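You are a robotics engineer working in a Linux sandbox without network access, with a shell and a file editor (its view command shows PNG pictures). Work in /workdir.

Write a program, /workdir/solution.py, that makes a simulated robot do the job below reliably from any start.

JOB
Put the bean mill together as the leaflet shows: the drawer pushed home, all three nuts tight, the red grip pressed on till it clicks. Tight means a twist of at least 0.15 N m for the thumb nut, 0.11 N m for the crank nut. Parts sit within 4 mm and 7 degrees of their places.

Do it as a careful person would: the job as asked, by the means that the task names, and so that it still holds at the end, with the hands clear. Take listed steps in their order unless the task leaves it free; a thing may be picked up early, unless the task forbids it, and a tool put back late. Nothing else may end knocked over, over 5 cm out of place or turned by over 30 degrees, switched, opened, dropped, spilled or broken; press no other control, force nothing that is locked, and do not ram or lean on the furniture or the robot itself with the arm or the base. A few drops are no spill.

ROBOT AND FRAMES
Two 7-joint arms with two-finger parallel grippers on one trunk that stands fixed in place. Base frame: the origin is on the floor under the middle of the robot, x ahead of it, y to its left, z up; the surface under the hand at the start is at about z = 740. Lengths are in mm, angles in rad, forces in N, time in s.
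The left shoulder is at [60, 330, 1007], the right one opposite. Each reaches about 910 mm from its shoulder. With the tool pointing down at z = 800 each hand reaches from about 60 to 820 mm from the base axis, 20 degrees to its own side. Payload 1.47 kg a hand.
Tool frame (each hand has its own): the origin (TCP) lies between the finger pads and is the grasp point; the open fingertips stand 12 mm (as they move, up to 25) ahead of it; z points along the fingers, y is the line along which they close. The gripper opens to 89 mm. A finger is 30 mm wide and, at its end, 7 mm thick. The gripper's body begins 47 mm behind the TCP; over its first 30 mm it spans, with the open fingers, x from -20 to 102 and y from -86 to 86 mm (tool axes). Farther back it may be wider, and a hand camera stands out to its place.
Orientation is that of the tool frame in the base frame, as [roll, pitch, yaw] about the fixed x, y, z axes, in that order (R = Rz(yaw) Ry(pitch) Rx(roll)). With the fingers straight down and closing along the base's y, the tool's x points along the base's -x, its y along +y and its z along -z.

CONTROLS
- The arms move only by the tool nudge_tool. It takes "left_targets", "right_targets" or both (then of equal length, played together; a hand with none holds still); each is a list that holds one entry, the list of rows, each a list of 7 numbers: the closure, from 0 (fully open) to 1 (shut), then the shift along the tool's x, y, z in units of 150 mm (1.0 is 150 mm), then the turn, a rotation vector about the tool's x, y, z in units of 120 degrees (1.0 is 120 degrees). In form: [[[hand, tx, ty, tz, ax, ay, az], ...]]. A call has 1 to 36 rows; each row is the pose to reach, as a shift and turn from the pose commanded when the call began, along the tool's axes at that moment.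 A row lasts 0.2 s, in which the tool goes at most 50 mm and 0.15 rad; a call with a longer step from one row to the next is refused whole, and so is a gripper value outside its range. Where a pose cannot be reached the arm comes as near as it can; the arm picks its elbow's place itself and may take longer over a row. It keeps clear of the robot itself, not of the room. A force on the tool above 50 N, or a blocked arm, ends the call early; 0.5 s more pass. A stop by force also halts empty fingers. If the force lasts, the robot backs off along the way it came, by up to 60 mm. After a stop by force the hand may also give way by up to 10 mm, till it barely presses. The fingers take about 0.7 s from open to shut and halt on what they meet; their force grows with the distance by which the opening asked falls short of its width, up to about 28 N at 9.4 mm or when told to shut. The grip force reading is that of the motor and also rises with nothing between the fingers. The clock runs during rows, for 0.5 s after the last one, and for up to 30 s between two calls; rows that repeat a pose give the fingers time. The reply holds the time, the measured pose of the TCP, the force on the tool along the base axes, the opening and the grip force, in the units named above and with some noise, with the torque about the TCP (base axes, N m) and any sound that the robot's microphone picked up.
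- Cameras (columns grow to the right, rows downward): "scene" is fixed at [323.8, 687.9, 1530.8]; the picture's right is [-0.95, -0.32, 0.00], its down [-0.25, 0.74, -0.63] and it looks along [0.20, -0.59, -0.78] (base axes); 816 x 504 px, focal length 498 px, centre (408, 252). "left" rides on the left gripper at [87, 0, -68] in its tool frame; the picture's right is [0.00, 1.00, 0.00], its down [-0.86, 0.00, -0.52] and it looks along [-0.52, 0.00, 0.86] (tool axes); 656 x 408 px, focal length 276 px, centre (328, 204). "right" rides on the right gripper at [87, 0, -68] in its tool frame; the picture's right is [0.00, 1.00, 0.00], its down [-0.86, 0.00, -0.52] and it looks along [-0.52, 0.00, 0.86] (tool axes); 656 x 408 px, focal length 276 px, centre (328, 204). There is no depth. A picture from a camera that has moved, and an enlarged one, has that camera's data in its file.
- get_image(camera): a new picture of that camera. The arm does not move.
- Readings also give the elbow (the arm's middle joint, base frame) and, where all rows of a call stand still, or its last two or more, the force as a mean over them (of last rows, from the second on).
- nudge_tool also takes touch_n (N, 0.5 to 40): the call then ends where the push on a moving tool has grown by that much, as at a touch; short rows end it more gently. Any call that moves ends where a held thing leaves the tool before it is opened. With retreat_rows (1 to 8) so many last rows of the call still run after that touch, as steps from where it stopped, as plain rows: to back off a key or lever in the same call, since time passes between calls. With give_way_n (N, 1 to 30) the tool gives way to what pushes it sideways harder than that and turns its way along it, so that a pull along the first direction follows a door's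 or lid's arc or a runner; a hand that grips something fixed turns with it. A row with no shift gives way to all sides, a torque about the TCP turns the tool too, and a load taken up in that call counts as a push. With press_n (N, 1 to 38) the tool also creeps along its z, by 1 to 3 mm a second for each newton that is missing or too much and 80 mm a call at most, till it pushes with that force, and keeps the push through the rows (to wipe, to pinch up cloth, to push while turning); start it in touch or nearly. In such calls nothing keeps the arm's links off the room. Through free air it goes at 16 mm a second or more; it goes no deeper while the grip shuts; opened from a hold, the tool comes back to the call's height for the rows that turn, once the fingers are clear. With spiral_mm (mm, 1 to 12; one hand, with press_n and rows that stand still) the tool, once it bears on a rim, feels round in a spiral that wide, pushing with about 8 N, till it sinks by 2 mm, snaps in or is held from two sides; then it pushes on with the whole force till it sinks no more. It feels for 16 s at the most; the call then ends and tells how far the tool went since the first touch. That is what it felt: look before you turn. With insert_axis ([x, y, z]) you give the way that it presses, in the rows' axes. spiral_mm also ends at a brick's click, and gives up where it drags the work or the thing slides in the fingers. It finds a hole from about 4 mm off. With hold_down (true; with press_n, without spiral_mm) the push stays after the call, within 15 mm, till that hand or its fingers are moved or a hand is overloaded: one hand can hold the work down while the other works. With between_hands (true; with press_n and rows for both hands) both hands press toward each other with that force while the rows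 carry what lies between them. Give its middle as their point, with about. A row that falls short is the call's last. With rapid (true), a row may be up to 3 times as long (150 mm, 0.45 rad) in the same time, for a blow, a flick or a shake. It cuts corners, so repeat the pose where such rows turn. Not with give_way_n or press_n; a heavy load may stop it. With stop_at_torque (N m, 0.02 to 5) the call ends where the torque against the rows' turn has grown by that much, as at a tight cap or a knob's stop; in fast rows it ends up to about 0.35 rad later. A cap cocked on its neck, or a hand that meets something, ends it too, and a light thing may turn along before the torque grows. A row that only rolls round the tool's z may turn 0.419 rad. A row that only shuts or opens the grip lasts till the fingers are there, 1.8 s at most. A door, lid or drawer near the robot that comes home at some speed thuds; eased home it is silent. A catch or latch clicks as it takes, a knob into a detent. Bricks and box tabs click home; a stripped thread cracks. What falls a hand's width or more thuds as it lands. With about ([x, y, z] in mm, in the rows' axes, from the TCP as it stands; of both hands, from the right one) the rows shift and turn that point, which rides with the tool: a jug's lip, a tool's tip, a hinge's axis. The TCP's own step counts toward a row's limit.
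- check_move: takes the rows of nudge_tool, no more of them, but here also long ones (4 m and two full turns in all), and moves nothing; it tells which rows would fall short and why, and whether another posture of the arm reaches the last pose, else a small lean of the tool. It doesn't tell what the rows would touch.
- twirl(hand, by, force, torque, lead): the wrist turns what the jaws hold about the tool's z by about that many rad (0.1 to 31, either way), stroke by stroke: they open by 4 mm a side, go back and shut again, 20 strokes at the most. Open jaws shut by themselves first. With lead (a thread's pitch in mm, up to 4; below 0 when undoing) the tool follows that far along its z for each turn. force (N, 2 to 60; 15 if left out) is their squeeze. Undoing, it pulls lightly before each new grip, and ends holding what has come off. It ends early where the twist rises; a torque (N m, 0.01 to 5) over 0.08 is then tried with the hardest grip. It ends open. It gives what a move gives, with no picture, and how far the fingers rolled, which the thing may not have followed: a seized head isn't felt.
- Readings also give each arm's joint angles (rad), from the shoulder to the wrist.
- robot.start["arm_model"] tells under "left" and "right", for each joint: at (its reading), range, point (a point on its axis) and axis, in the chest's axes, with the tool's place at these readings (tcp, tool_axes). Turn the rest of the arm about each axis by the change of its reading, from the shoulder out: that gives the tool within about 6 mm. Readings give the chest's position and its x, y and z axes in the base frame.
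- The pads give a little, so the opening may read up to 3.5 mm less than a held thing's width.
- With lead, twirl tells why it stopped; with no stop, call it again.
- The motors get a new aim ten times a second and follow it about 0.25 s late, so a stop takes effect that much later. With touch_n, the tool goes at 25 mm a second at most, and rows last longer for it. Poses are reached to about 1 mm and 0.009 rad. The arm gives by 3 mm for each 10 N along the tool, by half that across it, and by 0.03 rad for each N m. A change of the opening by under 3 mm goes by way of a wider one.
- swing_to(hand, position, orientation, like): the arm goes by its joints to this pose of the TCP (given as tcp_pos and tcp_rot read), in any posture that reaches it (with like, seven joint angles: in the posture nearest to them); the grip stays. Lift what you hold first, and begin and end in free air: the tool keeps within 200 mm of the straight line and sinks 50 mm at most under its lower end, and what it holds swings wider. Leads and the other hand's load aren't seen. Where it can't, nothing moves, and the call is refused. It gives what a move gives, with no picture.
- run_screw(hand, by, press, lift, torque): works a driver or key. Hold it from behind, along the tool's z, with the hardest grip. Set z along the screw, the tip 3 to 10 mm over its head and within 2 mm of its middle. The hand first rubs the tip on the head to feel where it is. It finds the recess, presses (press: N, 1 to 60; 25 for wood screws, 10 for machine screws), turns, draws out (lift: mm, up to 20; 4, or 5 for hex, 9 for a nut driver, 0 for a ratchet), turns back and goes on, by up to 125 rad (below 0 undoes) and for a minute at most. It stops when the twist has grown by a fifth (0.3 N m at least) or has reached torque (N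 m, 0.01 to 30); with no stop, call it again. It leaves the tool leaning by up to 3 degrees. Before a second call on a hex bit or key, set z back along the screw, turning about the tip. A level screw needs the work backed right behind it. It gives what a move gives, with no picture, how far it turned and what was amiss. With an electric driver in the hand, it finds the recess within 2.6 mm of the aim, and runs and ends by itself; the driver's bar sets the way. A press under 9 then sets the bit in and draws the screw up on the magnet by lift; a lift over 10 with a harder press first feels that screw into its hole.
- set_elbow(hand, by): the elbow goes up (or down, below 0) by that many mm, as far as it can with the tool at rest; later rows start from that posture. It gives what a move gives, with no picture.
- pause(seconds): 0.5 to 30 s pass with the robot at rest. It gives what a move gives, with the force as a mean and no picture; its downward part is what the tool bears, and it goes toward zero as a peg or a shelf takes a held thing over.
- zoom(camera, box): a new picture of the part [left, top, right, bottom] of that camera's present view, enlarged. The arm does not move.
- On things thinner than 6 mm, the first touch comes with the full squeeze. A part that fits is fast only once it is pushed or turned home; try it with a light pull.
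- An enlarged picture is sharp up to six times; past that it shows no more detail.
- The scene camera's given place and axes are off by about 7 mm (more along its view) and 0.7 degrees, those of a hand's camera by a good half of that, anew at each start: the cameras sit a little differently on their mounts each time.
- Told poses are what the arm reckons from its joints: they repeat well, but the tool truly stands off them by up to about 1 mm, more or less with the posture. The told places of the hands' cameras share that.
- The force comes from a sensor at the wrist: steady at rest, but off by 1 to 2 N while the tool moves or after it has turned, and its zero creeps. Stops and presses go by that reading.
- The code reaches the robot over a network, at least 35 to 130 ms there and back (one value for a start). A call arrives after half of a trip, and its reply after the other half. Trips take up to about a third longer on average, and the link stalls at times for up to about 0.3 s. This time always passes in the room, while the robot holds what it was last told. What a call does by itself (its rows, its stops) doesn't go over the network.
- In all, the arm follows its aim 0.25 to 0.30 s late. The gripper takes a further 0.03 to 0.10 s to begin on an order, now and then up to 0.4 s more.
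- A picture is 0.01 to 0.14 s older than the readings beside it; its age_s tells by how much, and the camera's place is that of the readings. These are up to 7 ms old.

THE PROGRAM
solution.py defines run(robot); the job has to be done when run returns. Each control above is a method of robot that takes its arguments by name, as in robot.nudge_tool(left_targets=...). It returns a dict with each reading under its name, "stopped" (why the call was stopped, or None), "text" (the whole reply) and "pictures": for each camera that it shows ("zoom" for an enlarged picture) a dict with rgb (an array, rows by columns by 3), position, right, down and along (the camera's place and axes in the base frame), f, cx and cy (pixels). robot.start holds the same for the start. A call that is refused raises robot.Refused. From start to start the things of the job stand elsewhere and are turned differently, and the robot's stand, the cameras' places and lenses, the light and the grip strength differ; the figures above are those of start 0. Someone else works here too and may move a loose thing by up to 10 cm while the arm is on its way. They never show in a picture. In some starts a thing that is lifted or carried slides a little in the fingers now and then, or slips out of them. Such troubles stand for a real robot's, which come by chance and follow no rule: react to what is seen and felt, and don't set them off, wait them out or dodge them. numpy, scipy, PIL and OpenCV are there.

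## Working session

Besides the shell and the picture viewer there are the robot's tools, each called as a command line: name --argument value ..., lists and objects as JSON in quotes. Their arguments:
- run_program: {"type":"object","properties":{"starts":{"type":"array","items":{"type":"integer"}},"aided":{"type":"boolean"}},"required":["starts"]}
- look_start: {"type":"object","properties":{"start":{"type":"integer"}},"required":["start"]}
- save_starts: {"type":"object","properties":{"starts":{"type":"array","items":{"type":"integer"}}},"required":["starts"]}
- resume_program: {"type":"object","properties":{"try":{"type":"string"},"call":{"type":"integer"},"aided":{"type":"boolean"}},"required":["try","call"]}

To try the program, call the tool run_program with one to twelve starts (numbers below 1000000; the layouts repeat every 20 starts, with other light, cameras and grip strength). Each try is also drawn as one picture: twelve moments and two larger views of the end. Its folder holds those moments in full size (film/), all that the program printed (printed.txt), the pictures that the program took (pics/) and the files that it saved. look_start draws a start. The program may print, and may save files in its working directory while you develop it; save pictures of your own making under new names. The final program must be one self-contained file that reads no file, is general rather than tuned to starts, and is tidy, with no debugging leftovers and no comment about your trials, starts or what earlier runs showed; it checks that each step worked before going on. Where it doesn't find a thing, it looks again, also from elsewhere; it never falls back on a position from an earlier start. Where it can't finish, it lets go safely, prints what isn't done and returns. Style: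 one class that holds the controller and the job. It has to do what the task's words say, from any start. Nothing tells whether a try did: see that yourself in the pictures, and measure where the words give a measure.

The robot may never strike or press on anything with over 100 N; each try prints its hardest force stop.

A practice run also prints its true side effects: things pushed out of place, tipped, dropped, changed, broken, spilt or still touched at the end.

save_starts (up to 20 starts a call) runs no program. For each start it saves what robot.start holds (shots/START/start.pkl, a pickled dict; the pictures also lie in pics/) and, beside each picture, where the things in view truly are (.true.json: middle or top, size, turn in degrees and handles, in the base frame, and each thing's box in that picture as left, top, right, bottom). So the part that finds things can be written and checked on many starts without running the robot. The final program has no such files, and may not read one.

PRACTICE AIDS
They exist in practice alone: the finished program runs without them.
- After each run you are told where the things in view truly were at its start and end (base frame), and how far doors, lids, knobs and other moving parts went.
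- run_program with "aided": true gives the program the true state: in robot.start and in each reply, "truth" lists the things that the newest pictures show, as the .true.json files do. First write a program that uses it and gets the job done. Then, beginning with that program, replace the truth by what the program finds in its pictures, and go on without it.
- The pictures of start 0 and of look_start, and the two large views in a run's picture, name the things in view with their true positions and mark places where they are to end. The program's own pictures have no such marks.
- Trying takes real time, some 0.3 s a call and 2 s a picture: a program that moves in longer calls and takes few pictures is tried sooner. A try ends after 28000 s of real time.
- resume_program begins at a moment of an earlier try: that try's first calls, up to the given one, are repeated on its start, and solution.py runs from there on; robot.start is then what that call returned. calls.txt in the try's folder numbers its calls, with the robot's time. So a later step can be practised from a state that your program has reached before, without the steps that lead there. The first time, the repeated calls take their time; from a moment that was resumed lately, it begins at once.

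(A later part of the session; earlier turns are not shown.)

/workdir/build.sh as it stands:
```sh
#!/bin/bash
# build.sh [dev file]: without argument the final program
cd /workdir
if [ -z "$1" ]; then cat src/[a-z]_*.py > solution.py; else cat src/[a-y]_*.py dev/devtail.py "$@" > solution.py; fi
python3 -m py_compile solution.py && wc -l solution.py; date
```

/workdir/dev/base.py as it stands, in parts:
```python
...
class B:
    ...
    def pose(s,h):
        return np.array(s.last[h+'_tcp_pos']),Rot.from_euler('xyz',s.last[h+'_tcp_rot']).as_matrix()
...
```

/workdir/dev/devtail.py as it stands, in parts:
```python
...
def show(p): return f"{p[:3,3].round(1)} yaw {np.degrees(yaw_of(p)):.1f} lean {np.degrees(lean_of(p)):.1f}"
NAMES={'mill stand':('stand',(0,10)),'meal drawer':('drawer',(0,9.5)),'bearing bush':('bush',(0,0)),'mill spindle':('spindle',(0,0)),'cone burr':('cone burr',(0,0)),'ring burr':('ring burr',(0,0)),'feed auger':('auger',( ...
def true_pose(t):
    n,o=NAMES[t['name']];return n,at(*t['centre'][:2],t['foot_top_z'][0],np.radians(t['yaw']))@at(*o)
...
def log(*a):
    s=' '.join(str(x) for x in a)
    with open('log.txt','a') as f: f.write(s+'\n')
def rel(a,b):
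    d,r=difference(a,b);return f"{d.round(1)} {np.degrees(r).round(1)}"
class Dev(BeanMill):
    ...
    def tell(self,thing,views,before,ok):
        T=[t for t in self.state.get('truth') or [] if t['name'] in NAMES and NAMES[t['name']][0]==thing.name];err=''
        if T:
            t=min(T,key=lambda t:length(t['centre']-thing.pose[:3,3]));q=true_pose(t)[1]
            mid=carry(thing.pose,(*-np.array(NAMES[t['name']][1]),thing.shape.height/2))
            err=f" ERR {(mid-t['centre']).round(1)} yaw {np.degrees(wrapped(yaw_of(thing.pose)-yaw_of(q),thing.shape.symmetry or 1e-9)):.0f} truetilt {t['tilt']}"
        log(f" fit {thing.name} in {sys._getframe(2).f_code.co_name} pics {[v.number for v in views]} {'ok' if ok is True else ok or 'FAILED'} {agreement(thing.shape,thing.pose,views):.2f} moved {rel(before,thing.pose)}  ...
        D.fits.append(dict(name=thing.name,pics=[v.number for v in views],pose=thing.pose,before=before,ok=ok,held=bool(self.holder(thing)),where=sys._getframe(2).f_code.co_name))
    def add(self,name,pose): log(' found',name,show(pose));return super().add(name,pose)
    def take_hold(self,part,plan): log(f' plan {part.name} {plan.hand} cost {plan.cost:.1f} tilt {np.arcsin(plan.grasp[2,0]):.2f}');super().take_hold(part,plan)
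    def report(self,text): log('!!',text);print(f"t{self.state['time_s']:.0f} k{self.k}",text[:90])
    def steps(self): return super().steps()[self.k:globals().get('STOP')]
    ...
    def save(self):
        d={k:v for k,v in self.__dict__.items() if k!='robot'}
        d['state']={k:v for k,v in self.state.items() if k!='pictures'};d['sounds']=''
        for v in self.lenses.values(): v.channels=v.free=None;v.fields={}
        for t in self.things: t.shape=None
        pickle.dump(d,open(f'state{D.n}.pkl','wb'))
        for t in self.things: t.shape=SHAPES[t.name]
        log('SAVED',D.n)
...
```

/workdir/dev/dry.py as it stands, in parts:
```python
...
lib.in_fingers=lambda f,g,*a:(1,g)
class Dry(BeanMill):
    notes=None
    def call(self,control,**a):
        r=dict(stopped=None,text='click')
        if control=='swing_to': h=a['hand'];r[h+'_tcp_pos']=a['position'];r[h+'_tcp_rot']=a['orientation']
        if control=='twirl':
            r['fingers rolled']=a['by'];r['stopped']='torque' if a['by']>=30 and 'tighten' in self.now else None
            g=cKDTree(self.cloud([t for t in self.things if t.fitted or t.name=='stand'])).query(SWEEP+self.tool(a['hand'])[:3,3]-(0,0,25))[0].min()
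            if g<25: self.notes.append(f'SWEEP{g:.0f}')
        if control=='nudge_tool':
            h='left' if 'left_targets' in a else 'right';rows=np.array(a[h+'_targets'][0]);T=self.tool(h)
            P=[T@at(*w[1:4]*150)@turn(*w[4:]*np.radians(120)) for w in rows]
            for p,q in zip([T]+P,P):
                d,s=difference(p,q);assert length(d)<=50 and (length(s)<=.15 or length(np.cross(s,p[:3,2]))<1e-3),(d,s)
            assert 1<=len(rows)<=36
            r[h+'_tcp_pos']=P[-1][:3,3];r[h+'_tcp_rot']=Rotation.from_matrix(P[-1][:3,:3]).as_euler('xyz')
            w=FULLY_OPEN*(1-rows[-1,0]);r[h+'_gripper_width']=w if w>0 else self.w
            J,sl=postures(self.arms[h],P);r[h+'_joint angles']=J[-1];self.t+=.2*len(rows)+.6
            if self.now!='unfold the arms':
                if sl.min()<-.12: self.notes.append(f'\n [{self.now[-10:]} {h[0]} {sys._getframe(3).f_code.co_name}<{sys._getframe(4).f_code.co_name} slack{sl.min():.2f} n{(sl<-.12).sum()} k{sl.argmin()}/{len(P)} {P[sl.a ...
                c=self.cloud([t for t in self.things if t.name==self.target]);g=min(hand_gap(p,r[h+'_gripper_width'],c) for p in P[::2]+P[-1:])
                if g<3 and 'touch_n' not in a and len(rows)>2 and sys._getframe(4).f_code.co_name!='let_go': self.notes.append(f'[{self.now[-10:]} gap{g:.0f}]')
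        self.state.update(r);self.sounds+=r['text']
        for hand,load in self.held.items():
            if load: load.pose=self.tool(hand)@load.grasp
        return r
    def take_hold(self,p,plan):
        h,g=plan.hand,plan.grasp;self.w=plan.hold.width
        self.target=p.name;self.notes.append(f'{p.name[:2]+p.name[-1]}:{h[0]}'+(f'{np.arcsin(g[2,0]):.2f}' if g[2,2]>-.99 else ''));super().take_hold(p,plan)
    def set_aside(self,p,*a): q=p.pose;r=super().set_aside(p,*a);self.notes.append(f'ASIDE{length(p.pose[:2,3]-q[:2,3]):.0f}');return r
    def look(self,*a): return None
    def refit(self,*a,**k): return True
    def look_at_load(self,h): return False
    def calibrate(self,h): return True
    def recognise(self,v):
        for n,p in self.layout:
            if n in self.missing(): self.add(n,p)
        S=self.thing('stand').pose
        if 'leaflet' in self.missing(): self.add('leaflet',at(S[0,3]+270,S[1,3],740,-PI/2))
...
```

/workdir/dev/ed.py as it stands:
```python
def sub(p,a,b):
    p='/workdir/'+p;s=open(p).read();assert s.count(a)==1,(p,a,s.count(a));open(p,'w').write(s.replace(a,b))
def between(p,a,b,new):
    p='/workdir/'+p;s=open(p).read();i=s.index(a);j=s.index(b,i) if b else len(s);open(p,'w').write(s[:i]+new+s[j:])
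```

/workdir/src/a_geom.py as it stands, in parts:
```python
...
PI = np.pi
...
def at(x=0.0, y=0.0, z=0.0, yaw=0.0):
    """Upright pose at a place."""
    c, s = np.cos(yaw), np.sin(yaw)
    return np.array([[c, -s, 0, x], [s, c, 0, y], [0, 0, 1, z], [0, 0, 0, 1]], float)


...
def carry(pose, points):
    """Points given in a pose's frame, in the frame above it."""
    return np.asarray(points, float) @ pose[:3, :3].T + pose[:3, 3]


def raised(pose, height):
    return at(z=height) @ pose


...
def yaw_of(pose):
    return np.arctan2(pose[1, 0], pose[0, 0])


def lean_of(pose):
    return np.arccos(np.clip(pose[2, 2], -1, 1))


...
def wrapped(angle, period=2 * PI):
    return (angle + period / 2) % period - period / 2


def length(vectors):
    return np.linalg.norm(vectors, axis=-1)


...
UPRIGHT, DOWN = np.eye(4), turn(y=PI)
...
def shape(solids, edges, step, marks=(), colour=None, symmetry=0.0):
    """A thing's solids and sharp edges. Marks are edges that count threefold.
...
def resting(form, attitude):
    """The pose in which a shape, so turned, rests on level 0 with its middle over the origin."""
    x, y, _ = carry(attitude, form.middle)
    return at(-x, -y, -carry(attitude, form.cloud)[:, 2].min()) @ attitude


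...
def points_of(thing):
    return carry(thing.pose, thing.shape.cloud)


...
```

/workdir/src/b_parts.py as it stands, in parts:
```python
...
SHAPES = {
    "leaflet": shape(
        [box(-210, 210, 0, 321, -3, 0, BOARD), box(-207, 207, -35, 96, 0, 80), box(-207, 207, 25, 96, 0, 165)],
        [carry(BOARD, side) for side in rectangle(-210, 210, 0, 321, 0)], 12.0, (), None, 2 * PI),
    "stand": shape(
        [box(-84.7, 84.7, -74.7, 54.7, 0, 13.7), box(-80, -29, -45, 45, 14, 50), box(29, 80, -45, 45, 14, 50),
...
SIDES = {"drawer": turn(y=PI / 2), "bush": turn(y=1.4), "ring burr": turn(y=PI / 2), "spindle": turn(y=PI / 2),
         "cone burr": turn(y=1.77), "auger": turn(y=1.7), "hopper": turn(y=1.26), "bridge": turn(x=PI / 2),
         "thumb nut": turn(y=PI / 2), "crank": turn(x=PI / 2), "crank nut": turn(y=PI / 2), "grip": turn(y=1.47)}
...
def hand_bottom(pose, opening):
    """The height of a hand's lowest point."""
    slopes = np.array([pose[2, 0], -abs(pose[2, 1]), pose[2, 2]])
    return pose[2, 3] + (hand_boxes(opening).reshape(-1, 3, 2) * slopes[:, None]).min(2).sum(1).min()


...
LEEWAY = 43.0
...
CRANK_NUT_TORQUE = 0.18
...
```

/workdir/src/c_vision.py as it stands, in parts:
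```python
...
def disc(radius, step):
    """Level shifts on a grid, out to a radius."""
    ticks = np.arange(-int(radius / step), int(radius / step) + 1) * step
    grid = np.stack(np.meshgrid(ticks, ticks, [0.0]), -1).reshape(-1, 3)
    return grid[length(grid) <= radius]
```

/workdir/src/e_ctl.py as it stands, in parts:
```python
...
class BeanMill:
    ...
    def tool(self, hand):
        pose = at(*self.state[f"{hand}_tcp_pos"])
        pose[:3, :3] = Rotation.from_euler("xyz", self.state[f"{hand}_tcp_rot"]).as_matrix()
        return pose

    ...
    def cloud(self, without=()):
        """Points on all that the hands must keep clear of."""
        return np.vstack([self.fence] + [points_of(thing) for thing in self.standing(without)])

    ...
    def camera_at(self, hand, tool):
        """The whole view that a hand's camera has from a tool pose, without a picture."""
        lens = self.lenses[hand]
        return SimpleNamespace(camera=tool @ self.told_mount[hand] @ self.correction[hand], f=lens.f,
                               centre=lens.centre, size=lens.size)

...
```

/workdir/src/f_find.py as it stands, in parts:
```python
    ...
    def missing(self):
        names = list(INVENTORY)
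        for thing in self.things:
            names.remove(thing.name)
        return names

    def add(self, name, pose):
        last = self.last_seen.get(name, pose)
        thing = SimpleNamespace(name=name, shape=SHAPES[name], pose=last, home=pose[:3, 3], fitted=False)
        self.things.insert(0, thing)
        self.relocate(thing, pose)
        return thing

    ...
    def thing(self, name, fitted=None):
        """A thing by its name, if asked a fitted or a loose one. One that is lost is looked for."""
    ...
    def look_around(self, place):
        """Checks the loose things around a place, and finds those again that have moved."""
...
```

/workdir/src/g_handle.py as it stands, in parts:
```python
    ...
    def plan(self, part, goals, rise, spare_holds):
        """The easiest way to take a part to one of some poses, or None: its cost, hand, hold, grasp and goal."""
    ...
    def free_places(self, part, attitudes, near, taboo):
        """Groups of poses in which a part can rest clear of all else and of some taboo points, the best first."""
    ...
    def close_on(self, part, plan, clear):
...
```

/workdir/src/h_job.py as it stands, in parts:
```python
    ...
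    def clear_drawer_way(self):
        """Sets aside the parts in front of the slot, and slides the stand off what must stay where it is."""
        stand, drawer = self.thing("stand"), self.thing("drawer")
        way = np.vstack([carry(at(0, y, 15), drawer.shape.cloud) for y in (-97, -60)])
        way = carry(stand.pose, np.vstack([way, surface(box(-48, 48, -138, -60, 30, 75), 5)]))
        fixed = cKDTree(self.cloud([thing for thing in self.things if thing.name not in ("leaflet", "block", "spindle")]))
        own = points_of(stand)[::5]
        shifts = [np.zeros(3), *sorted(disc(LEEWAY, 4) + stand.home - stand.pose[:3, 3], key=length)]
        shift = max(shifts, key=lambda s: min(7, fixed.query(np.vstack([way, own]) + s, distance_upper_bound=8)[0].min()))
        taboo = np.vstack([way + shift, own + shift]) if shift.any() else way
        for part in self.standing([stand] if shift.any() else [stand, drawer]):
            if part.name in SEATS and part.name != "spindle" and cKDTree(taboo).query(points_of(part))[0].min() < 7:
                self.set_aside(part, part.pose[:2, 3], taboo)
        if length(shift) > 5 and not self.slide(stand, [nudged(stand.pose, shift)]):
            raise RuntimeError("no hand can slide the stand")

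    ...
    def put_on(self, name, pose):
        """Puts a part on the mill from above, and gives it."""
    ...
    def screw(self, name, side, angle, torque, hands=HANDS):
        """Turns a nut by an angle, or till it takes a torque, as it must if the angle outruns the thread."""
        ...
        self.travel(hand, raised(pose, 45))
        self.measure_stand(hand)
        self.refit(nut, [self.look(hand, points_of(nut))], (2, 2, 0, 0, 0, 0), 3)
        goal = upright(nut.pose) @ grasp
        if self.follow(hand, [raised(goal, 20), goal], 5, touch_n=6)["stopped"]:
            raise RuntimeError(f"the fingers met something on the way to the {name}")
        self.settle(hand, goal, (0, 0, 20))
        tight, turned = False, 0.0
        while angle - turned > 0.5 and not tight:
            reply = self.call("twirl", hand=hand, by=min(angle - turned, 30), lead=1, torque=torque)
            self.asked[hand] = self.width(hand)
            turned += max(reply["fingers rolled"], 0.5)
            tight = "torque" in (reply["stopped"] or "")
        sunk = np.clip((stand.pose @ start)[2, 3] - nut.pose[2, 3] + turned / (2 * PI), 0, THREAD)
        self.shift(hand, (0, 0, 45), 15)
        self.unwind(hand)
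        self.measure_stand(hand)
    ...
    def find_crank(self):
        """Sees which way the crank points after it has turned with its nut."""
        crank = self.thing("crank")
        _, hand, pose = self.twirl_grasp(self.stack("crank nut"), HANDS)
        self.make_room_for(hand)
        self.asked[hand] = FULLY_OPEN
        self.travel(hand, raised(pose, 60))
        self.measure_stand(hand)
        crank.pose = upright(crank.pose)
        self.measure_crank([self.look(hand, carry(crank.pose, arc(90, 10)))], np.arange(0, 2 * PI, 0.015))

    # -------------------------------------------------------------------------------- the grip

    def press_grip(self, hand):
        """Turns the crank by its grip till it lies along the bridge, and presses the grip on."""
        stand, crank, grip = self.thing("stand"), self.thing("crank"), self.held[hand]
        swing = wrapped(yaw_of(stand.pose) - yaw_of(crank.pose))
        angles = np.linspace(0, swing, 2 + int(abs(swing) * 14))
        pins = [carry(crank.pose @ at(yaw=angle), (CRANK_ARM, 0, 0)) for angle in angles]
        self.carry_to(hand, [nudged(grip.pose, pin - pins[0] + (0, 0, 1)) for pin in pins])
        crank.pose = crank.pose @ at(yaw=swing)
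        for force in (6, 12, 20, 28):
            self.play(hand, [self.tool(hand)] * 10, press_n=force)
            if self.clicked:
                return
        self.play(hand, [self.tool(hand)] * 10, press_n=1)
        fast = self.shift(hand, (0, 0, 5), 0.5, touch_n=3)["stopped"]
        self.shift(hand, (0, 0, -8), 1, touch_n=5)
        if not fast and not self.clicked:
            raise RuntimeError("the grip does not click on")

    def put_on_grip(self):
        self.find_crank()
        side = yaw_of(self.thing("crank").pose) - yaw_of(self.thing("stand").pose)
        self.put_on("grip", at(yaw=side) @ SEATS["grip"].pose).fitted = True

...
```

```bash
cd /workdir && cat > /tmp/e4.py <<'E'
exec(open('/workdir/dev/ed.py').read())
H='src/h_job.py'
between(H,'        fixed = cKDTree(self.cloud([thing for','        taboo = np.vstack([way + shift','''        movable = [thing for thing in self.things if thing.name not in ("leaflet", "block", "spindle")]
        fixed, own = cKDTree(self.cloud(movable)), points_of(stand)[::5]

        def room(shift):
            return min(7, fixed.query(np.vstack([way, own]) + shift, distance_upper_bound=8)[0].min())

        shift = max([np.zeros(3), *sorted(disc(LEEWAY, 4) + stand.home - stand.pose[:3, 3], key=length)], key=room)
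''')
D='dev/devtail.py'
sub(D,";d['sounds']=''","")
sub(D,"""    def take_hold(self,part,plan): log(f' plan {part.name} {plan.hand} cost {plan.cost:.1f} tilt {np.arcsin(plan.grasp[2,0]):.2f}');super().take_hold(part,plan)
""","""    def plan(self,part,*a):
        t=time.time();plan=super().plan(part,*a)
        log(f' plan {part.name} {time.time()-t:.1f}s',plan and f'{plan.hand} cost {plan.cost:.1f} tilt {PI-lean_of(plan.grasp):.2f} goal {show(plan.goal)}');return plan
    def examine(self,name,guess):
        s,p=super().examine(name,guess);log(f' examine {name} pics..{D.pics} guess {show(guess)} -> {s:.2f} {show(p)}'+self.error(name,p))
        D.fits.append(dict(name=name,pics=[D.pics-2,D.pics-1,D.pics],pose=p,before=guess,ok=s,held=False,where='examine'));return s,p
    def forget(self,t): log(' forget',t.name);super().forget(t)
    def calibrate(self,h,least): ok=super().calibrate(h,least);log(' calibrate',h,ok,rel(np.eye(4),self.correction[h]));return ok
    def error(self,name,pose):
        T=[t for t in self.state.get('truth') or [] if t['name'] in NAMES and NAMES[t['name']][0]==name]
        if not T: return ''
        t=min(T,key=lambda t:length(t['centre']-pose[:3,3]));q=true_pose(t)[1];form=SHAPES[name]
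        mid=carry(pose,(*-np.array(NAMES[t['name']][1]),form.height/2))
        return f" ERR {(mid-t['centre']).round(1)} yaw {np.degrees(wrapped(yaw_of(pose)-yaw_of(q),form.symmetry or 1e-9)):.0f} truetilt {t['tilt']}"
""")
between(D,"        T=[t for t in self.state.get('truth') or [] if t['name'] in NAMES and NAMES[t['name']][0]==thing.name];err=''","        log(f\" fit {thing.name}","        err=self.error(thing.name,thing.pose)\n")
sub(D,"log('!!',text);print","log('!!',text,'' if isinstance(sys.exception(),(RuntimeError,type(None))) else traceback.format_exc());print")
D='dev/dry.py'
sub(D,"self.state.update(r);self.sounds+=r['text']","self.state.update(r);self.clicked=True")
sub(D,"def take_hold(self,p,plan):","def close_on(self,p,plan,c):")
sub(D,"super().take_hold(p,plan)","super().close_on(p,plan,c)")
sub(D,"def calibrate(self,h)","def calibrate(self,h,l)")
sub(D,"def look(self,*a): return None","def look(self,h,*a): return self.camera_at(h,self.tool(h))")
sub(D,"r[h+'_tcp_rot']=a['orientation']","r[h+'_tcp_rot']=a['orientation'];r[h+'_joint angles']=a['like']")
E
python3 /tmp/e4.py && ./build.sh && cd dev && export OMP_NUM_THREADS=1 && (python3 dry.py 'range(0,20,2)' > /tmp/d0.txt 2>&1 & python3 dry.py 'range(1,20,2)' > /tmp/d1.txt 2>&1; wait; cat /tmp/d0.txt /tmp/d1.txt | cut -c1-330)
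```

```text
1911 solution.py
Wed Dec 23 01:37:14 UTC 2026
0 78s cpu5 tht:l (p.pose[:2,3]-q[:2,3]):.0f}');return r
                                         ~~~~~~~~~~~~~~~~~^^^^^^
  File "/workdir/solution.py", line 1464, in set_aside
    self.look_around(goal[:2, 3])
    ~~~~~~~~~~~~~~~~^^^^^^^^^^^^^
  File "/workdir/solution.py", line 1216, in look_around
    shown = sum(len(edges[0]) for _, edges in sighted(thing.shape, thing.pose, views))
                                              ~~~~~~~^^^^^^^^^^^^^^^^^^^^^^^^^^^^^^^^
  File "/workdir/solution.py", line 583, in sighted
    others = [cover for cover in view.covers if cover.shape is not form]
                                 ^^^^^^^^^^^
AttributeError: 'types.SimpleNamespace' object has no attribute 'covers'

2 74s cpu2 bre:r (p.pose[:2,3]-q[:2,3]):.0f}');return r
                                         ~~~~~~~~~~~~~~~~~^^^^^^
  File "/workdir/solution.py", line 1464, in set_aside
    self.look_around(goal[:2, 3])
    ~~~~~~~~~~~~~~~~^^^^^^^^^^^^^
  File "/workdir/solution.py", line 1216, in look_around
    shown = sum(len(edges[0]) for _, edges in sighted(thing.shape, thing.pose, views))
                                              ~~~~~~~^^^^^^^^^^^^^^^^^^^^^^^^^^^^^^^^
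  File "/workdir/solution.py", line 583, in sighted
    others = [cover for cover in view.covers if cover.shape is not form]
                                 ^^^^^^^^^^^
AttributeError: 'types.SimpleNamespace' object has no attribute 'covers'

4 489s cpu15 drr:l buh:l rir:l spe:l cor:l aur:l hor:l0.55 bre:l tht:r crk:r crt:l grp:r [n the grip gap0]
6 75s cpu3 rir:l (p.pose[:2,3]-q[:2,3]):.0f}');return r
                                         ~~~~~~~~~~~~~~~~~^^^^^^
  File "/workdir/solution.py", line 1464, in set_aside
    self.look_around(goal[:2, 3])
    ~~~~~~~~~~~~~~~~^^^^^^^^^^^^^
  File "/workdir/solution.py", line 1216, in look_around
    shown = sum(len(edges[0]) for _, edges in sighted(thing.shape, thing.pose, views))
                                              ~~~~~~~^^^^^^^^^^^^^^^^^^^^^^^^^^^^^^^^
  File "/workdir/solution.py", line 583, in sighted
    others = [cover for cover in view.covers if cover.shape is not form]
                                 ^^^^^^^^^^^
AttributeError: 'types.SimpleNamespace' object has no attribute 'covers'

8 76s cpu3 grp:l _drawer_way
    self.set_aside(part, part.pose[:2, 3], taboo)
    ~~~~~~~~~~~~~~^^^^^^^^^^^^^^^^^^^^^^^^^^^^^^^
  File "/workdir/dev/dry.py", line 33, in set_aside
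    def set_aside(self,p,*a): q=p.pose;r=super().set_aside(p,*a);self.notes.append(f'ASIDE{length(p.pose[:2,3]-q[:2,3]):.0f}');return r
                                         ~~~~~~~~~~~~~~~~~^^^^^^
  File "/workdir/solution.py", line 1464, in set_aside
    self.look_around(goal[:2, 3])
    ~~~~~~~~~~~~~~~~^^^^^^^^^^^^^
  File "/workdir/solution.py", line 1221, in look_around
    view.covers = view.covers[:1] + self.standing()
                  ^^^^^^^^^^^
AttributeError: 'types.SimpleNamespace' object has no attribute 'covers'

10 485s cpu17 drr:l buh:l rir:l spe:r cor:l aur:l hor:l0.55 bre:l tht:r tht:l crk:r crt:r grp:l [n the grip gap0]
12 494s cpu16 drr:l buh:r rir:r spe:r cor:l aur:l hor:l0.55 bre:r tht:r crk:r crt:r grp:l [n the grip gap0]
14 82s cpu3 bre:l (p.pose[:2,3]-q[:2,3]):.0f}');return r
                                         ~~~~~~~~~~~~~~~~~^^^^^^
  File "/workdir/solution.py", line 1464, in set_aside
    self.look_around(goal[:2, 3])
    ~~~~~~~~~~~~~~~~^^^^^^^^^^^^^
  File "/workdir/solution.py", line 1216, in look_around
    shown = sum(len(edges[0]) for _, edges in sighted(thing.shape, thing.pose, views))
                                              ~~~~~~~^^^^^^^^^^^^^^^^^^^^^^^^^^^^^^^^
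  File "/workdir/solution.py", line 583, in sighted
    others = [cover for cover in view.covers if cover.shape is not form]
                                 ^^^^^^^^^^^
AttributeError: 'types.SimpleNamespace' object has no attribute 'covers'

16 74s cpu3 rir:l (p.pose[:2,3]-q[:2,3]):.0f}');return r
                                         ~~~~~~~~~~~~~~~~~^^^^^^
  File "/workdir/solution.py", line 1464, in set_aside
    self.look_around(goal[:2, 3])
    ~~~~~~~~~~~~~~~~^^^^^^^^^^^^^
  File "/workdir/solution.py", line 1216, in look_around
    shown = sum(len(edges[0]) for _, edges in sighted(thing.shape, thing.pose, views))
                                              ~~~~~~~^^^^^^^^^^^^^^^^^^^^^^^^^^^^^^^^
  File "/workdir/solution.py", line 583, in sighted
    others = [cover for cover in view.covers if cover.shape is not form]
                                 ^^^^^^^^^^^
AttributeError: 'types.SimpleNamespace' object has no attribute 'covers'

18 74s cpu6 cor:l (p.pose[:2,3]-q[:2,3]):.0f}');return r
                                         ~~~~~~~~~~~~~~~~~^^^^^^
  File "/workdir/solution.py", line 1464, in set_aside
    self.look_around(goal[:2, 3])
    ~~~~~~~~~~~~~~~~^^^^^^^^^^^^^
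  File "/workdir/solution.py", line 1216, in look_around
    shown = sum(len(edges[0]) for _, edges in sighted(thing.shape, thing.pose, views))
                                              ~~~~~~~^^^^^^^^^^^^^^^^^^^^^^^^^^^^^^^^
  File "/workdir/solution.py", line 583, in sighted
    others = [cover for cover in view.covers if cover.shape is not form]
                                 ^^^^^^^^^^^
AttributeError: 'types.SimpleNamespace' object has no attribute 'covers'

1 75s cpu3 crt:l (p.pose[:2,3]-q[:2,3]):.0f}');return r
                                         ~~~~~~~~~~~~~~~~~^^^^^^
  File "/workdir/solution.py", line 1464, in set_aside
    self.look_around(goal[:2, 3])
    ~~~~~~~~~~~~~~~~^^^^^^^^^^^^^
  File "/workdir/solution.py", line 1216, in look_around
    shown = sum(len(edges[0]) for _, edges in sighted(thing.shape, thing.pose, views))
                                              ~~~~~~~^^^^^^^^^^^^^^^^^^^^^^^^^^^^^^^^
  File "/workdir/solution.py", line 583, in sighted
    others = [cover for cover in view.covers if cover.shape is not form]
                                 ^^^^^^^^^^^
AttributeError: 'types.SimpleNamespace' object has no attribute 'covers'

3 83s cpu3 bre:l (p.pose[:2,3]-q[:2,3]):.0f}');return r
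                                         ~~~~~~~~~~~~~~~~~^^^^^^
  File "/workdir/solution.py", line 1464, in set_aside
    self.look_around(goal[:2, 3])
    ~~~~~~~~~~~~~~~~^^^^^^^^^^^^^
  File "/workdir/solution.py", line 1216, in look_around
    shown = sum(len(edges[0]) for _, edges in sighted(thing.shape, thing.pose, views))
                                              ~~~~~~~^^^^^^^^^^^^^^^^^^^^^^^^^^^^^^^^
  File "/workdir/solution.py", line 583, in sighted
    others = [cover for cover in view.covers if cover.shape is not form]
                                 ^^^^^^^^^^^
AttributeError: 'types.SimpleNamespace' object has no attribute 'covers'

5 71s cpu3 aur:r (p.pose[:2,3]-q[:2,3]):.0f}');return r
                                         ~~~~~~~~~~~~~~~~~^^^^^^
  File "/workdir/solution.py", line 1464, in set_aside
    self.look_around(goal[:2, 3])
    ~~~~~~~~~~~~~~~~^^^^^^^^^^^^^
  File "/workdir/solution.py", line 1216, in look_around
    shown = sum(len(edges[0]) for _, edges in sighted(thing.shape, thing.pose, views))
                                              ~~~~~~~^^^^^^^^^^^^^^^^^^^^^^^^^^^^^^^^
  File "/workdir/solution.py", line 583, in sighted
    others = [cover for cover in view.covers if cover.shape is not form]
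                                 ^^^^^^^^^^^
AttributeError: 'types.SimpleNamespace' object has no attribute 'covers'

7 509s cpu18 drr:l0.25 buh:l rir:l spe:r cor:l aur:r hor:l0.55 bre:l tht:r tht:l crk:l crt:l grp:l [n the grip gap0]
9 300s cpu13 drr:r buh:r rir:l spe:l cor:l0.40 aur:l hor:l0.55 bre:l-0.25 (p.pose[:2,3]-q[:2,3]):.0f}');return r
                                         ~~~~~~~~~~~~~~~~~^^^^^^
  File "/workdir/solution.py", line 1464, in set_aside
    self.look_around(goal[:2, 3])
    ~~~~~~~~~~~~~~~~^^^^^^^^^^^^^
  File "/workdir/solution.py", line 1216, in look_around
    shown = sum(len(edges[0]) for _, edges in sighted(thing.shape, thing.pose, views))
                                              ~~~~~~~^^^^^^^^^^^^^^^^^^^^^^^^^^^^^^^^
  File "/workdir/solution.py", line 583, in sighted
    others = [cover for cover in view.covers if cover.shape is not form]
                                 ^^^^^^^^^^^
AttributeError: 'types.SimpleNamespace' object has no attribute 'covers'

11 77s cpu2 bre:l (p.pose[:2,3]-q[:2,3]):.0f}');return r
                                         ~~~~~~~~~~~~~~~~~^^^^^^
  File "/workdir/solution.py", line 1464, in set_aside
    self.look_around(goal[:2, 3])
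    ~~~~~~~~~~~~~~~~^^^^^^^^^^^^^
  File "/workdir/solution.py", line 1216, in look_around
    shown = sum(len(edges[0]) for _, edges in sighted(thing.shape, thing.pose, views))
                                              ~~~~~~~^^^^^^^^^^^^^^^^^^^^^^^^^^^^^^^^
  File "/workdir/solution.py", line 583, in sighted
    others = [cover for cover in view.covers if cover.shape is not form]
                                 ^^^^^^^^^^^
AttributeError: 'types.SimpleNamespace' object has no attribute 'covers'

13 70s cpu3 crt:r (p.pose[:2,3]-q[:2,3]):.0f}');return r
                                         ~~~~~~~~~~~~~~~~~^^^^^^
  File "/workdir/solution.py", line 1464, in set_aside
    self.look_around(goal[:2, 3])
    ~~~~~~~~~~~~~~~~^^^^^^^^^^^^^
  File "/workdir/solution.py", line 1216, in look_around
    shown = sum(len(edges[0]) for _, edges in sighted(thing.shape, thing.pose, views))
                                              ~~~~~~~^^^^^^^^^^^^^^^^^^^^^^^^^^^^^^^^
  File "/workdir/solution.py", line 583, in sighted
    others = [cover for cover in view.covers if cover.shape is not form]
                                 ^^^^^^^^^^^
AttributeError: 'types.SimpleNamespace' object has no attribute 'covers'

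15 80s cpu3 bre:l (p.pose[:2,3]-q[:2,3]):.0f}');return r
                                         ~~~~~~~~~~~~~~~~~^^^^^^
  File "/workdir/solution.py", line 1464, in set_aside
    self.look_around(goal[:2, 3])
    ~~~~~~~~~~~~~~~~^^^^^^^^^^^^^
  File "/workdir/solution.py", line 1216, in look_around
    shown = sum(len(edges[0]) for _, edges in sighted(thing.shape, thing.pose, views))
                                              ~~~~~~~^^^^^^^^^^^^^^^^^^^^^^^^^^^^^^^^
  File "/workdir/solution.py", line 583, in sighted
    others = [cover for cover in view.covers if cover.shape is not form]
                                 ^^^^^^^^^^^
AttributeError: 'types.SimpleNamespace' object has no attribute 'covers'

17 502s cpu16 drr:l buh:r rir:l spe:r cor:l aur:l hor:l0.55 bre:l tht:r crk:r crt:r grp:r
19 479s cpu15 drr:l buh:l rir:l spe:l cor:l aur:l hor:l0.55 bre:l tht:r0.25 tht:r crk:r crt:l grp:r
```

```bash
cd /workdir && cat > /tmp/e4.py <<'E'
exec(open('/workdir/dev/ed.py').read())
D='dev/dry.py'
sub(D,"            assert 1<=len(rows)<=36\n","""            assert 1<=len(rows)<=36
            if self.held[h] and 'touch_n' in a:
                L=self.held[h];low=min(carry(P[-1]@L.grasp,L.shape.cloud)[:,2].min(),hand_bottom(P[-1],self.w))
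                if low<740: P=[raised(P[-1],740-low)]
""")
sub(D,"    def refit(","""    def look_around(self,place):
        for n in self.missing():
            p=self.last_seen[n];z=carry(p,SHAPES[n].cloud)[:,2].min()-740;self.notes.append(f'drop{z:.0f}lean{np.degrees(lean_of(p)):.0f}');self.add(n,raised(p,-z))
    def refit(""")
sub(D,"[-700:]","[-200:]")
sub(D,"            if n in self.missing(): self.add(n,p)\n","""            if len(sys.argv)>2 and n in SIDES and rng.random()<.3:
                A=(SIDES[n] if n=='spindle' or rng.random()<.6 else DOWN)
                if n=='spindle': p=self.free_places(SimpleNamespace(shape=SHAPES[n],pose=p),[A],(450,0),np.vstack([carry(q,SHAPES[k].cloud) for k,q in self.layout]))[0][0]
                p=at(*carry(p,SHAPES[n].middle)[:2],740,rng.uniform(0,7) if n!='spindle' else PI*rng.integers(2))@resting(SHAPES[n],A);self.notes.append(f'{n}={np.degrees(lean_of(p)):.0f}')
            if n in self.missing(): self.add(n,p)
""")
sub(D,"    def recognise(self,v):\n","    def recognise(self,v):\n        self.ground=np.array([[-1.,0,330]])\n")
sub(D,"class Dry","rng=np.random.default_rng(int(sys.argv[2]) if len(sys.argv)>2 else 0)\nclass Dry")
sub(D,"f'{np.arcsin(g[2,0]):.2f}'","f'{PI-lean_of(g):.2f}'")
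E
python3 /tmp/e4.py && cd dev && export OMP_NUM_THREADS=1 && (python3 dry.py 'range(0,20,2)' > /tmp/d0.txt 2>&1 & python3 dry.py 'range(1,20,2)' > /tmp/d1.txt 2>&1; wait; cat /tmp/d0.txt /tmp/d1.txt | sed 's/\[n the grip gap0\]//' | cut -c1-230)
```

```text
0 499s cpu18 tht:l ASIDE85 drr:l buh:r rir:l spe:r cor:l aur:l hor:l0.55 bre:l tht:l crk:l crt:l grp:l 
2 512s cpu17 bre:r ASIDE72 drr:l buh:r rir:l spe:r cor:l aur:l0.25 hor:l0.55 bre:l tht:l crk:r crt:l grp:l
4 489s cpu16 drr:l buh:l rir:l spe:l cor:l aur:l hor:l0.55 bre:l tht:r crk:r crt:l grp:r 
6 557s cpu20 rir:l ASIDE45 buh:l ASIDE28 std:l drr:l buh:l rir:l spe:r cor:l aur:l hor:l0.55 bre:r tht:r crk:r crt:r grp:r  
 [n the grip r let_go<put_on slack-0.18 n1 k2/3 [541. 150. 996.] z[-0. -0.] [0.8 1.  0.  0.5 0.  1.7 0.1]] 
 [withdraw r free_hands<withdraw slack-0.30 n2 k1/2 [ 541.  150. 1006.] z[-0. -0.] [0.8 1.  0.  0.4 0.  1.7 0.1]] 
 [withdraw r travel<rest slack-0.30 n2 k0/27 [ 541.  150. 1009.] z[-0. -0.] [0.8 1.  0.  0.4 0.  1.7 0.1]]
8 586s cpu23 grp:l ASIDE80 std:r drr:l ASIDE49 drr:l buh:r rir:l spe:r cor:l aur:l hor:l0.55 bre:r tht:r crk:r0.25 ASIDE278 crk:l crt:l grp:l 
10 485s cpu18 drr:l buh:l rir:l spe:r cor:l aur:l hor:l0.55 bre:l tht:r tht:l crk:r crt:r grp:l 
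12 494s cpu16 drr:l buh:r rir:r spe:r cor:l aur:l hor:l0.55 bre:r tht:r crk:r crt:r grp:l 
14 556s cpu18 bre:l ASIDE204 drr:r buh:r rir:l spe:r cor:l aur:l hor:l0.55 bre:l tht:r0.40 tht:r crk:r crt:l grp:l
16 502s cpu18 rir:l ASIDE63 drr:l buh:r ASIDE187 buh:l rir:l spe:l cor:l aur:l hor:l0.55 bre:l tht:l0.25 tht:l crk:l crt:l grp:l0.25 
18 537s cpu24 cor:l ASIDE60 drr:l ASIDE0 blk:r0.25 buh:r0.25 ASIDE250 buh:l rir:l spe:l0.25 cor:l aur:l0.25 hor:l0.55 bre:l tht:r0.40 tht:l crk:l crt:l grp:r0.25 
1 493s cpu18 crt:l ASIDE45 drr:l buh:l rir:l spe:r cor:l aur:l hor:l0.55 bre:l0.55 tht:l crk:r crt:l grp:r
3 487s cpu15 bre:l ASIDE108 drr:l buh:l rir:l spe:r cor:l aur:l hor:l0.55 bre:l tht:l crk:r crt:r0.25 grp:r
5 551s cpu21 aur:r ASIDE179 drr:l buh:l rir:l spe:r cor:l aur:r hor:l0.55 bre:r tht:r crk:r crt:r0.25 grp:r 
7 509s cpu16 drr:l0.25 buh:l rir:l spe:r cor:l aur:r hor:l0.55 bre:l tht:r tht:l crk:l crt:l grp:l 
9 524s cpu21 drr:r buh:r rir:l spe:l cor:l0.40 aur:l hor:l0.55 bre:l0.25 ASIDE115 bre:l tht:l tht:r crk:r crt:r0.25 grp:l
11 522s cpu18 bre:l ASIDE100 drr:l buh:r rir:l spe:r cor:l aur:l hor:l0.55 bre:l tht:l tht:r crk:r crt:r grp:r
13 536s cpu19 crt:r ASIDE82 drr:l buh:r rir:l spe:r cor:r aur:l hor:l0.55 bre:r tht:r crk:r crt:r grp:r0.25 
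15 500s cpu17 bre:l ASIDE141 drr:l buh:l rir:l spe:l cor:l aur:l hor:l0.55 bre:l tht:l0.25 tht:l crk:r crt:l grp:l 
17 502s cpu16 drr:l buh:r rir:l spe:r cor:l aur:l hor:l0.55 bre:l tht:r crk:r crt:r grp:r
19 479s cpu15 drr:l buh:l rir:l spe:l cor:l aur:l hor:l0.55 bre:l tht:r0.25 tht:r crk:r crt:l grp:r
```

```bash
cd /workdir && cat > /tmp/e4.py <<'E'
exec(open('/workdir/dev/ed.py').read())
H='src/h_job.py'
sub(H,'while angle - turned > 0.5 and not tight','while angle - turned > 0.1 and not tight')
sub(H,'"""Sees which way the crank points after it has turned with its nut."""','"""Sees which way the crank points on the stand."""')
sub(H,'np.arange(0, 2 * PI, 0.015))\n','np.arange(0, 2 * PI, 0.015))\n        return wrapped(yaw_of(crank.pose) - yaw_of(self.thing("stand").pose))\n')
between(H,'        """Turns the crank by its grip','        for force in (6','''        """Presses till the grip has clicked; where no click is heard, a light pull tells whether it is fast."""
''')
between(H,'        self.find_crank()\n        side','        self.put_on("grip"','''        """Turns the crank by its nut till it lies along the bridge, as in the leaflet, and puts the grip on."""
        side = self.find_crank()
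        for _ in range(2):
            if abs(side) > 0.1:
                self.screw("crank nut", 0, side % (2 * PI), CRANK_NUT_TORQUE)
                side = self.find_crank()
''')
E
python3 /tmp/e4.py && ./build.sh && cd dev && export OMP_NUM_THREADS=1 && (timeout 550 python3 dry.py 'range(0,12,2)' 1 > /tmp/d0.txt 2>&1 & timeout 550 python3 dry.py 'range(1,12,2)' 2 > /tmp/d1.txt 2>&1; wait; cat /tmp/d0.txt /tmp/d1.txt | cut -c1-600)
```

```text
1910 solution.py
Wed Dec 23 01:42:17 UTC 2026
0 586s cpu32 spindle=90 crank=180 tht:l ASIDE85 drr:l buh:r rir:l spe:r0.86 cor:l aur:l hor:l0.55 bre:l tht:l crk:r2.57 drop0lean90 ASIDE103 crk:r0.86 drop8lean0 ASIDE26 crk:l crt:l grp:r
2 200s cpu136 drawer=90 bush=180 bridge=90 thumb nut=180 grip=84 bre:r0.57 drop0lean0 ASIDE60 ASIDE0 tht:r ASIDE20 ASIDE0 tht:r ASIDE0 tht:r ASIDE0 tht:r ASIDE0 tht:r ASIDE0 tht:r ASIDE0 tht:r ASIDE0 <<FAIL no hand can take the drawer to its place>>
4 332s cpu101 drawer=180 spindle=90 bridge=180 thumb nut=180 
 [the drawer r travel<take_hold slack-1.00 n1 k22/26 [312. 219. 866.] z[0.2 0.6] [ 1.   0.4  0.   2.1 -1.2 -0.2  1.2]] drr:r2.43 drop0lean90 ASIDE402 drr:r0.86 
 [the drawer r travel<set_aside slack-0.53 n8 k7/21 [ 443. -147.  836.] z[0.3 0.3] [ 0.5 -0.1  0.   2.7  0.6  0.2 -3.1]] drop0lean0 ASIDE40 drr:l buh:l rir:l ASIDE0 blk:r ASIDE0 aur:r ASIDE102 ASIDE0 grp:r ASIDE0 grp:r ASIDE0 grp:r ASIDE0 grp:r ASIDE0 grp:r ASIDE0 <<FAIL no hand can take the spindle to its place>>
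6 245s cpu183 drawer=90 cone burr=101 hopper=72 thumb nut=180 rir:l ASIDE45 buh:l ASIDE28 std:l ASIDE0 cor:l2.14 drop0lean101 ASIDE21 ASIDE0 cor:l1.84 drop0lean101 ASIDE6 ASIDE0 cor:l1.84 drop0lean101 ASIDE6 ASIDE0 cor:l1.84 drop0lean101 ASIDE24 ASIDE0 cor:l1.84 drop0lean101 ASIDE6 ASIDE0 cor:l1.84 drop-0lean101 ASIDE6 ASIDE0 cor:l1.84 drop0lean101 ASIDE24 <<FAIL no hand can take the drawer to its place>>
1 204s cpu119 drawer=90 bush=180 spindle=90 cone burr=180 ring burr=90 thumb nut=90 crt:l ASIDE45 ASIDE0 rir:l1.00 drop7lean0 ASIDE57 ASIDE0 hor:l ASIDE40 ASIDE0 hor:l ASIDE0 hor:l ASIDE0 hor:l ASIDE0 hor:l ASIDE0 hor:l ASIDE0 <<FAIL no hand can take the drawer to its place>>
3 518s cpu20 ring burr=90 bre:l ASIDE108 drr:l buh:l rir:l0.71 
 [ ring burr l travel<set_aside slack-0.53 n9 k12/26 [507. 222. 891.] z[ 0.4 -0.3] [ 0.2 -0.1  0.   2.6  0.9  0.3 -3.1]] drop3lean0 ASIDE236 rir:l spe:r cor:l aur:l hor:l0.55 bre:l tht:l crk:r crt:r0.25 grp:r
5 495s cpu116 crank=90 aur:r ASIDE179 drr:l buh:l rir:l spe:r cor:l aur:r hor:l0.55 bre:r tht:r ASIDE0 blk:r ASIDE0 blk:r ASIDE0 blk:r ASIDE0 blk:r ASIDE0 blk:r ASIDE0 blk:r ASIDE0 blk:r <<FAIL no hand can take the crank to its place>>
7 593s cpu128 auger=97 bridge=90 crank=90 bre:r1.84 drop0lean90 ASIDE60 drr:l0.25 buh:l rir:l spe:r cor:l aur:l0.71 
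 [ the auger l travel<set_aside slack-0.48 n11 k11/27 [314.  64. 870.] z[ 0.1 -0.6] [ 0.7 -0.4  0.   2.8  1.1  0.5 -3.1]] drop7lean0 ASIDE272 aur:r hor:l0.55 bre:r0.57 drop0lean0 ASIDE91 bre:l tht:r tht:l ASIDE0 grp:l ASIDE40 ASIDE0 grp:l ASIDE60 ASIDE0 crt:r ASIDE28 ASIDE0 blk:r ASIDE0 blk:r ASIDE0 blk:r ASIDE0 blk:r <<FAIL no hand can take the crank to its place>>
9 770s cpu61 ring burr=180 auger=97 bridge=90 thumb nut=90 grip=84 drr:r buh:r rir:l2.28 drop0lean90 ASIDE334 rir:r0.71 
 [ ring burr r travel<set_aside slack-0.53 n6 k10/26 [320. -68. 808.] z[0.2 0.5] [ 0.9 -0.1  0.   2.7  1.8  0.1 -3.1]] drop0lean0 ASIDE24 rir:l spe:l cor:l0.40 aur:l1.84 drop0lean97 ASIDE376 aur:r0.71 
 [ the auger r travel<set_aside slack-0.52 n7 k9/26 [453. -35. 870.] z[0.3 0.6] [ 0.6  0.   0.   2.5  1.6  0.3 -3.1]] drop2lean0 ASIDE203 aur:l hor:l0.55 bre:r1.84 drop0lean90 ASIDE293 bre:l0.86 drop0lean0 ASIDE258 bre:l tht:l tht:r0.86 drop11lean0 ASIDE213 tht:l crk:r crt:r0.25 grp:r0.71 drop0lean0 ASIDE275 grp:l
```

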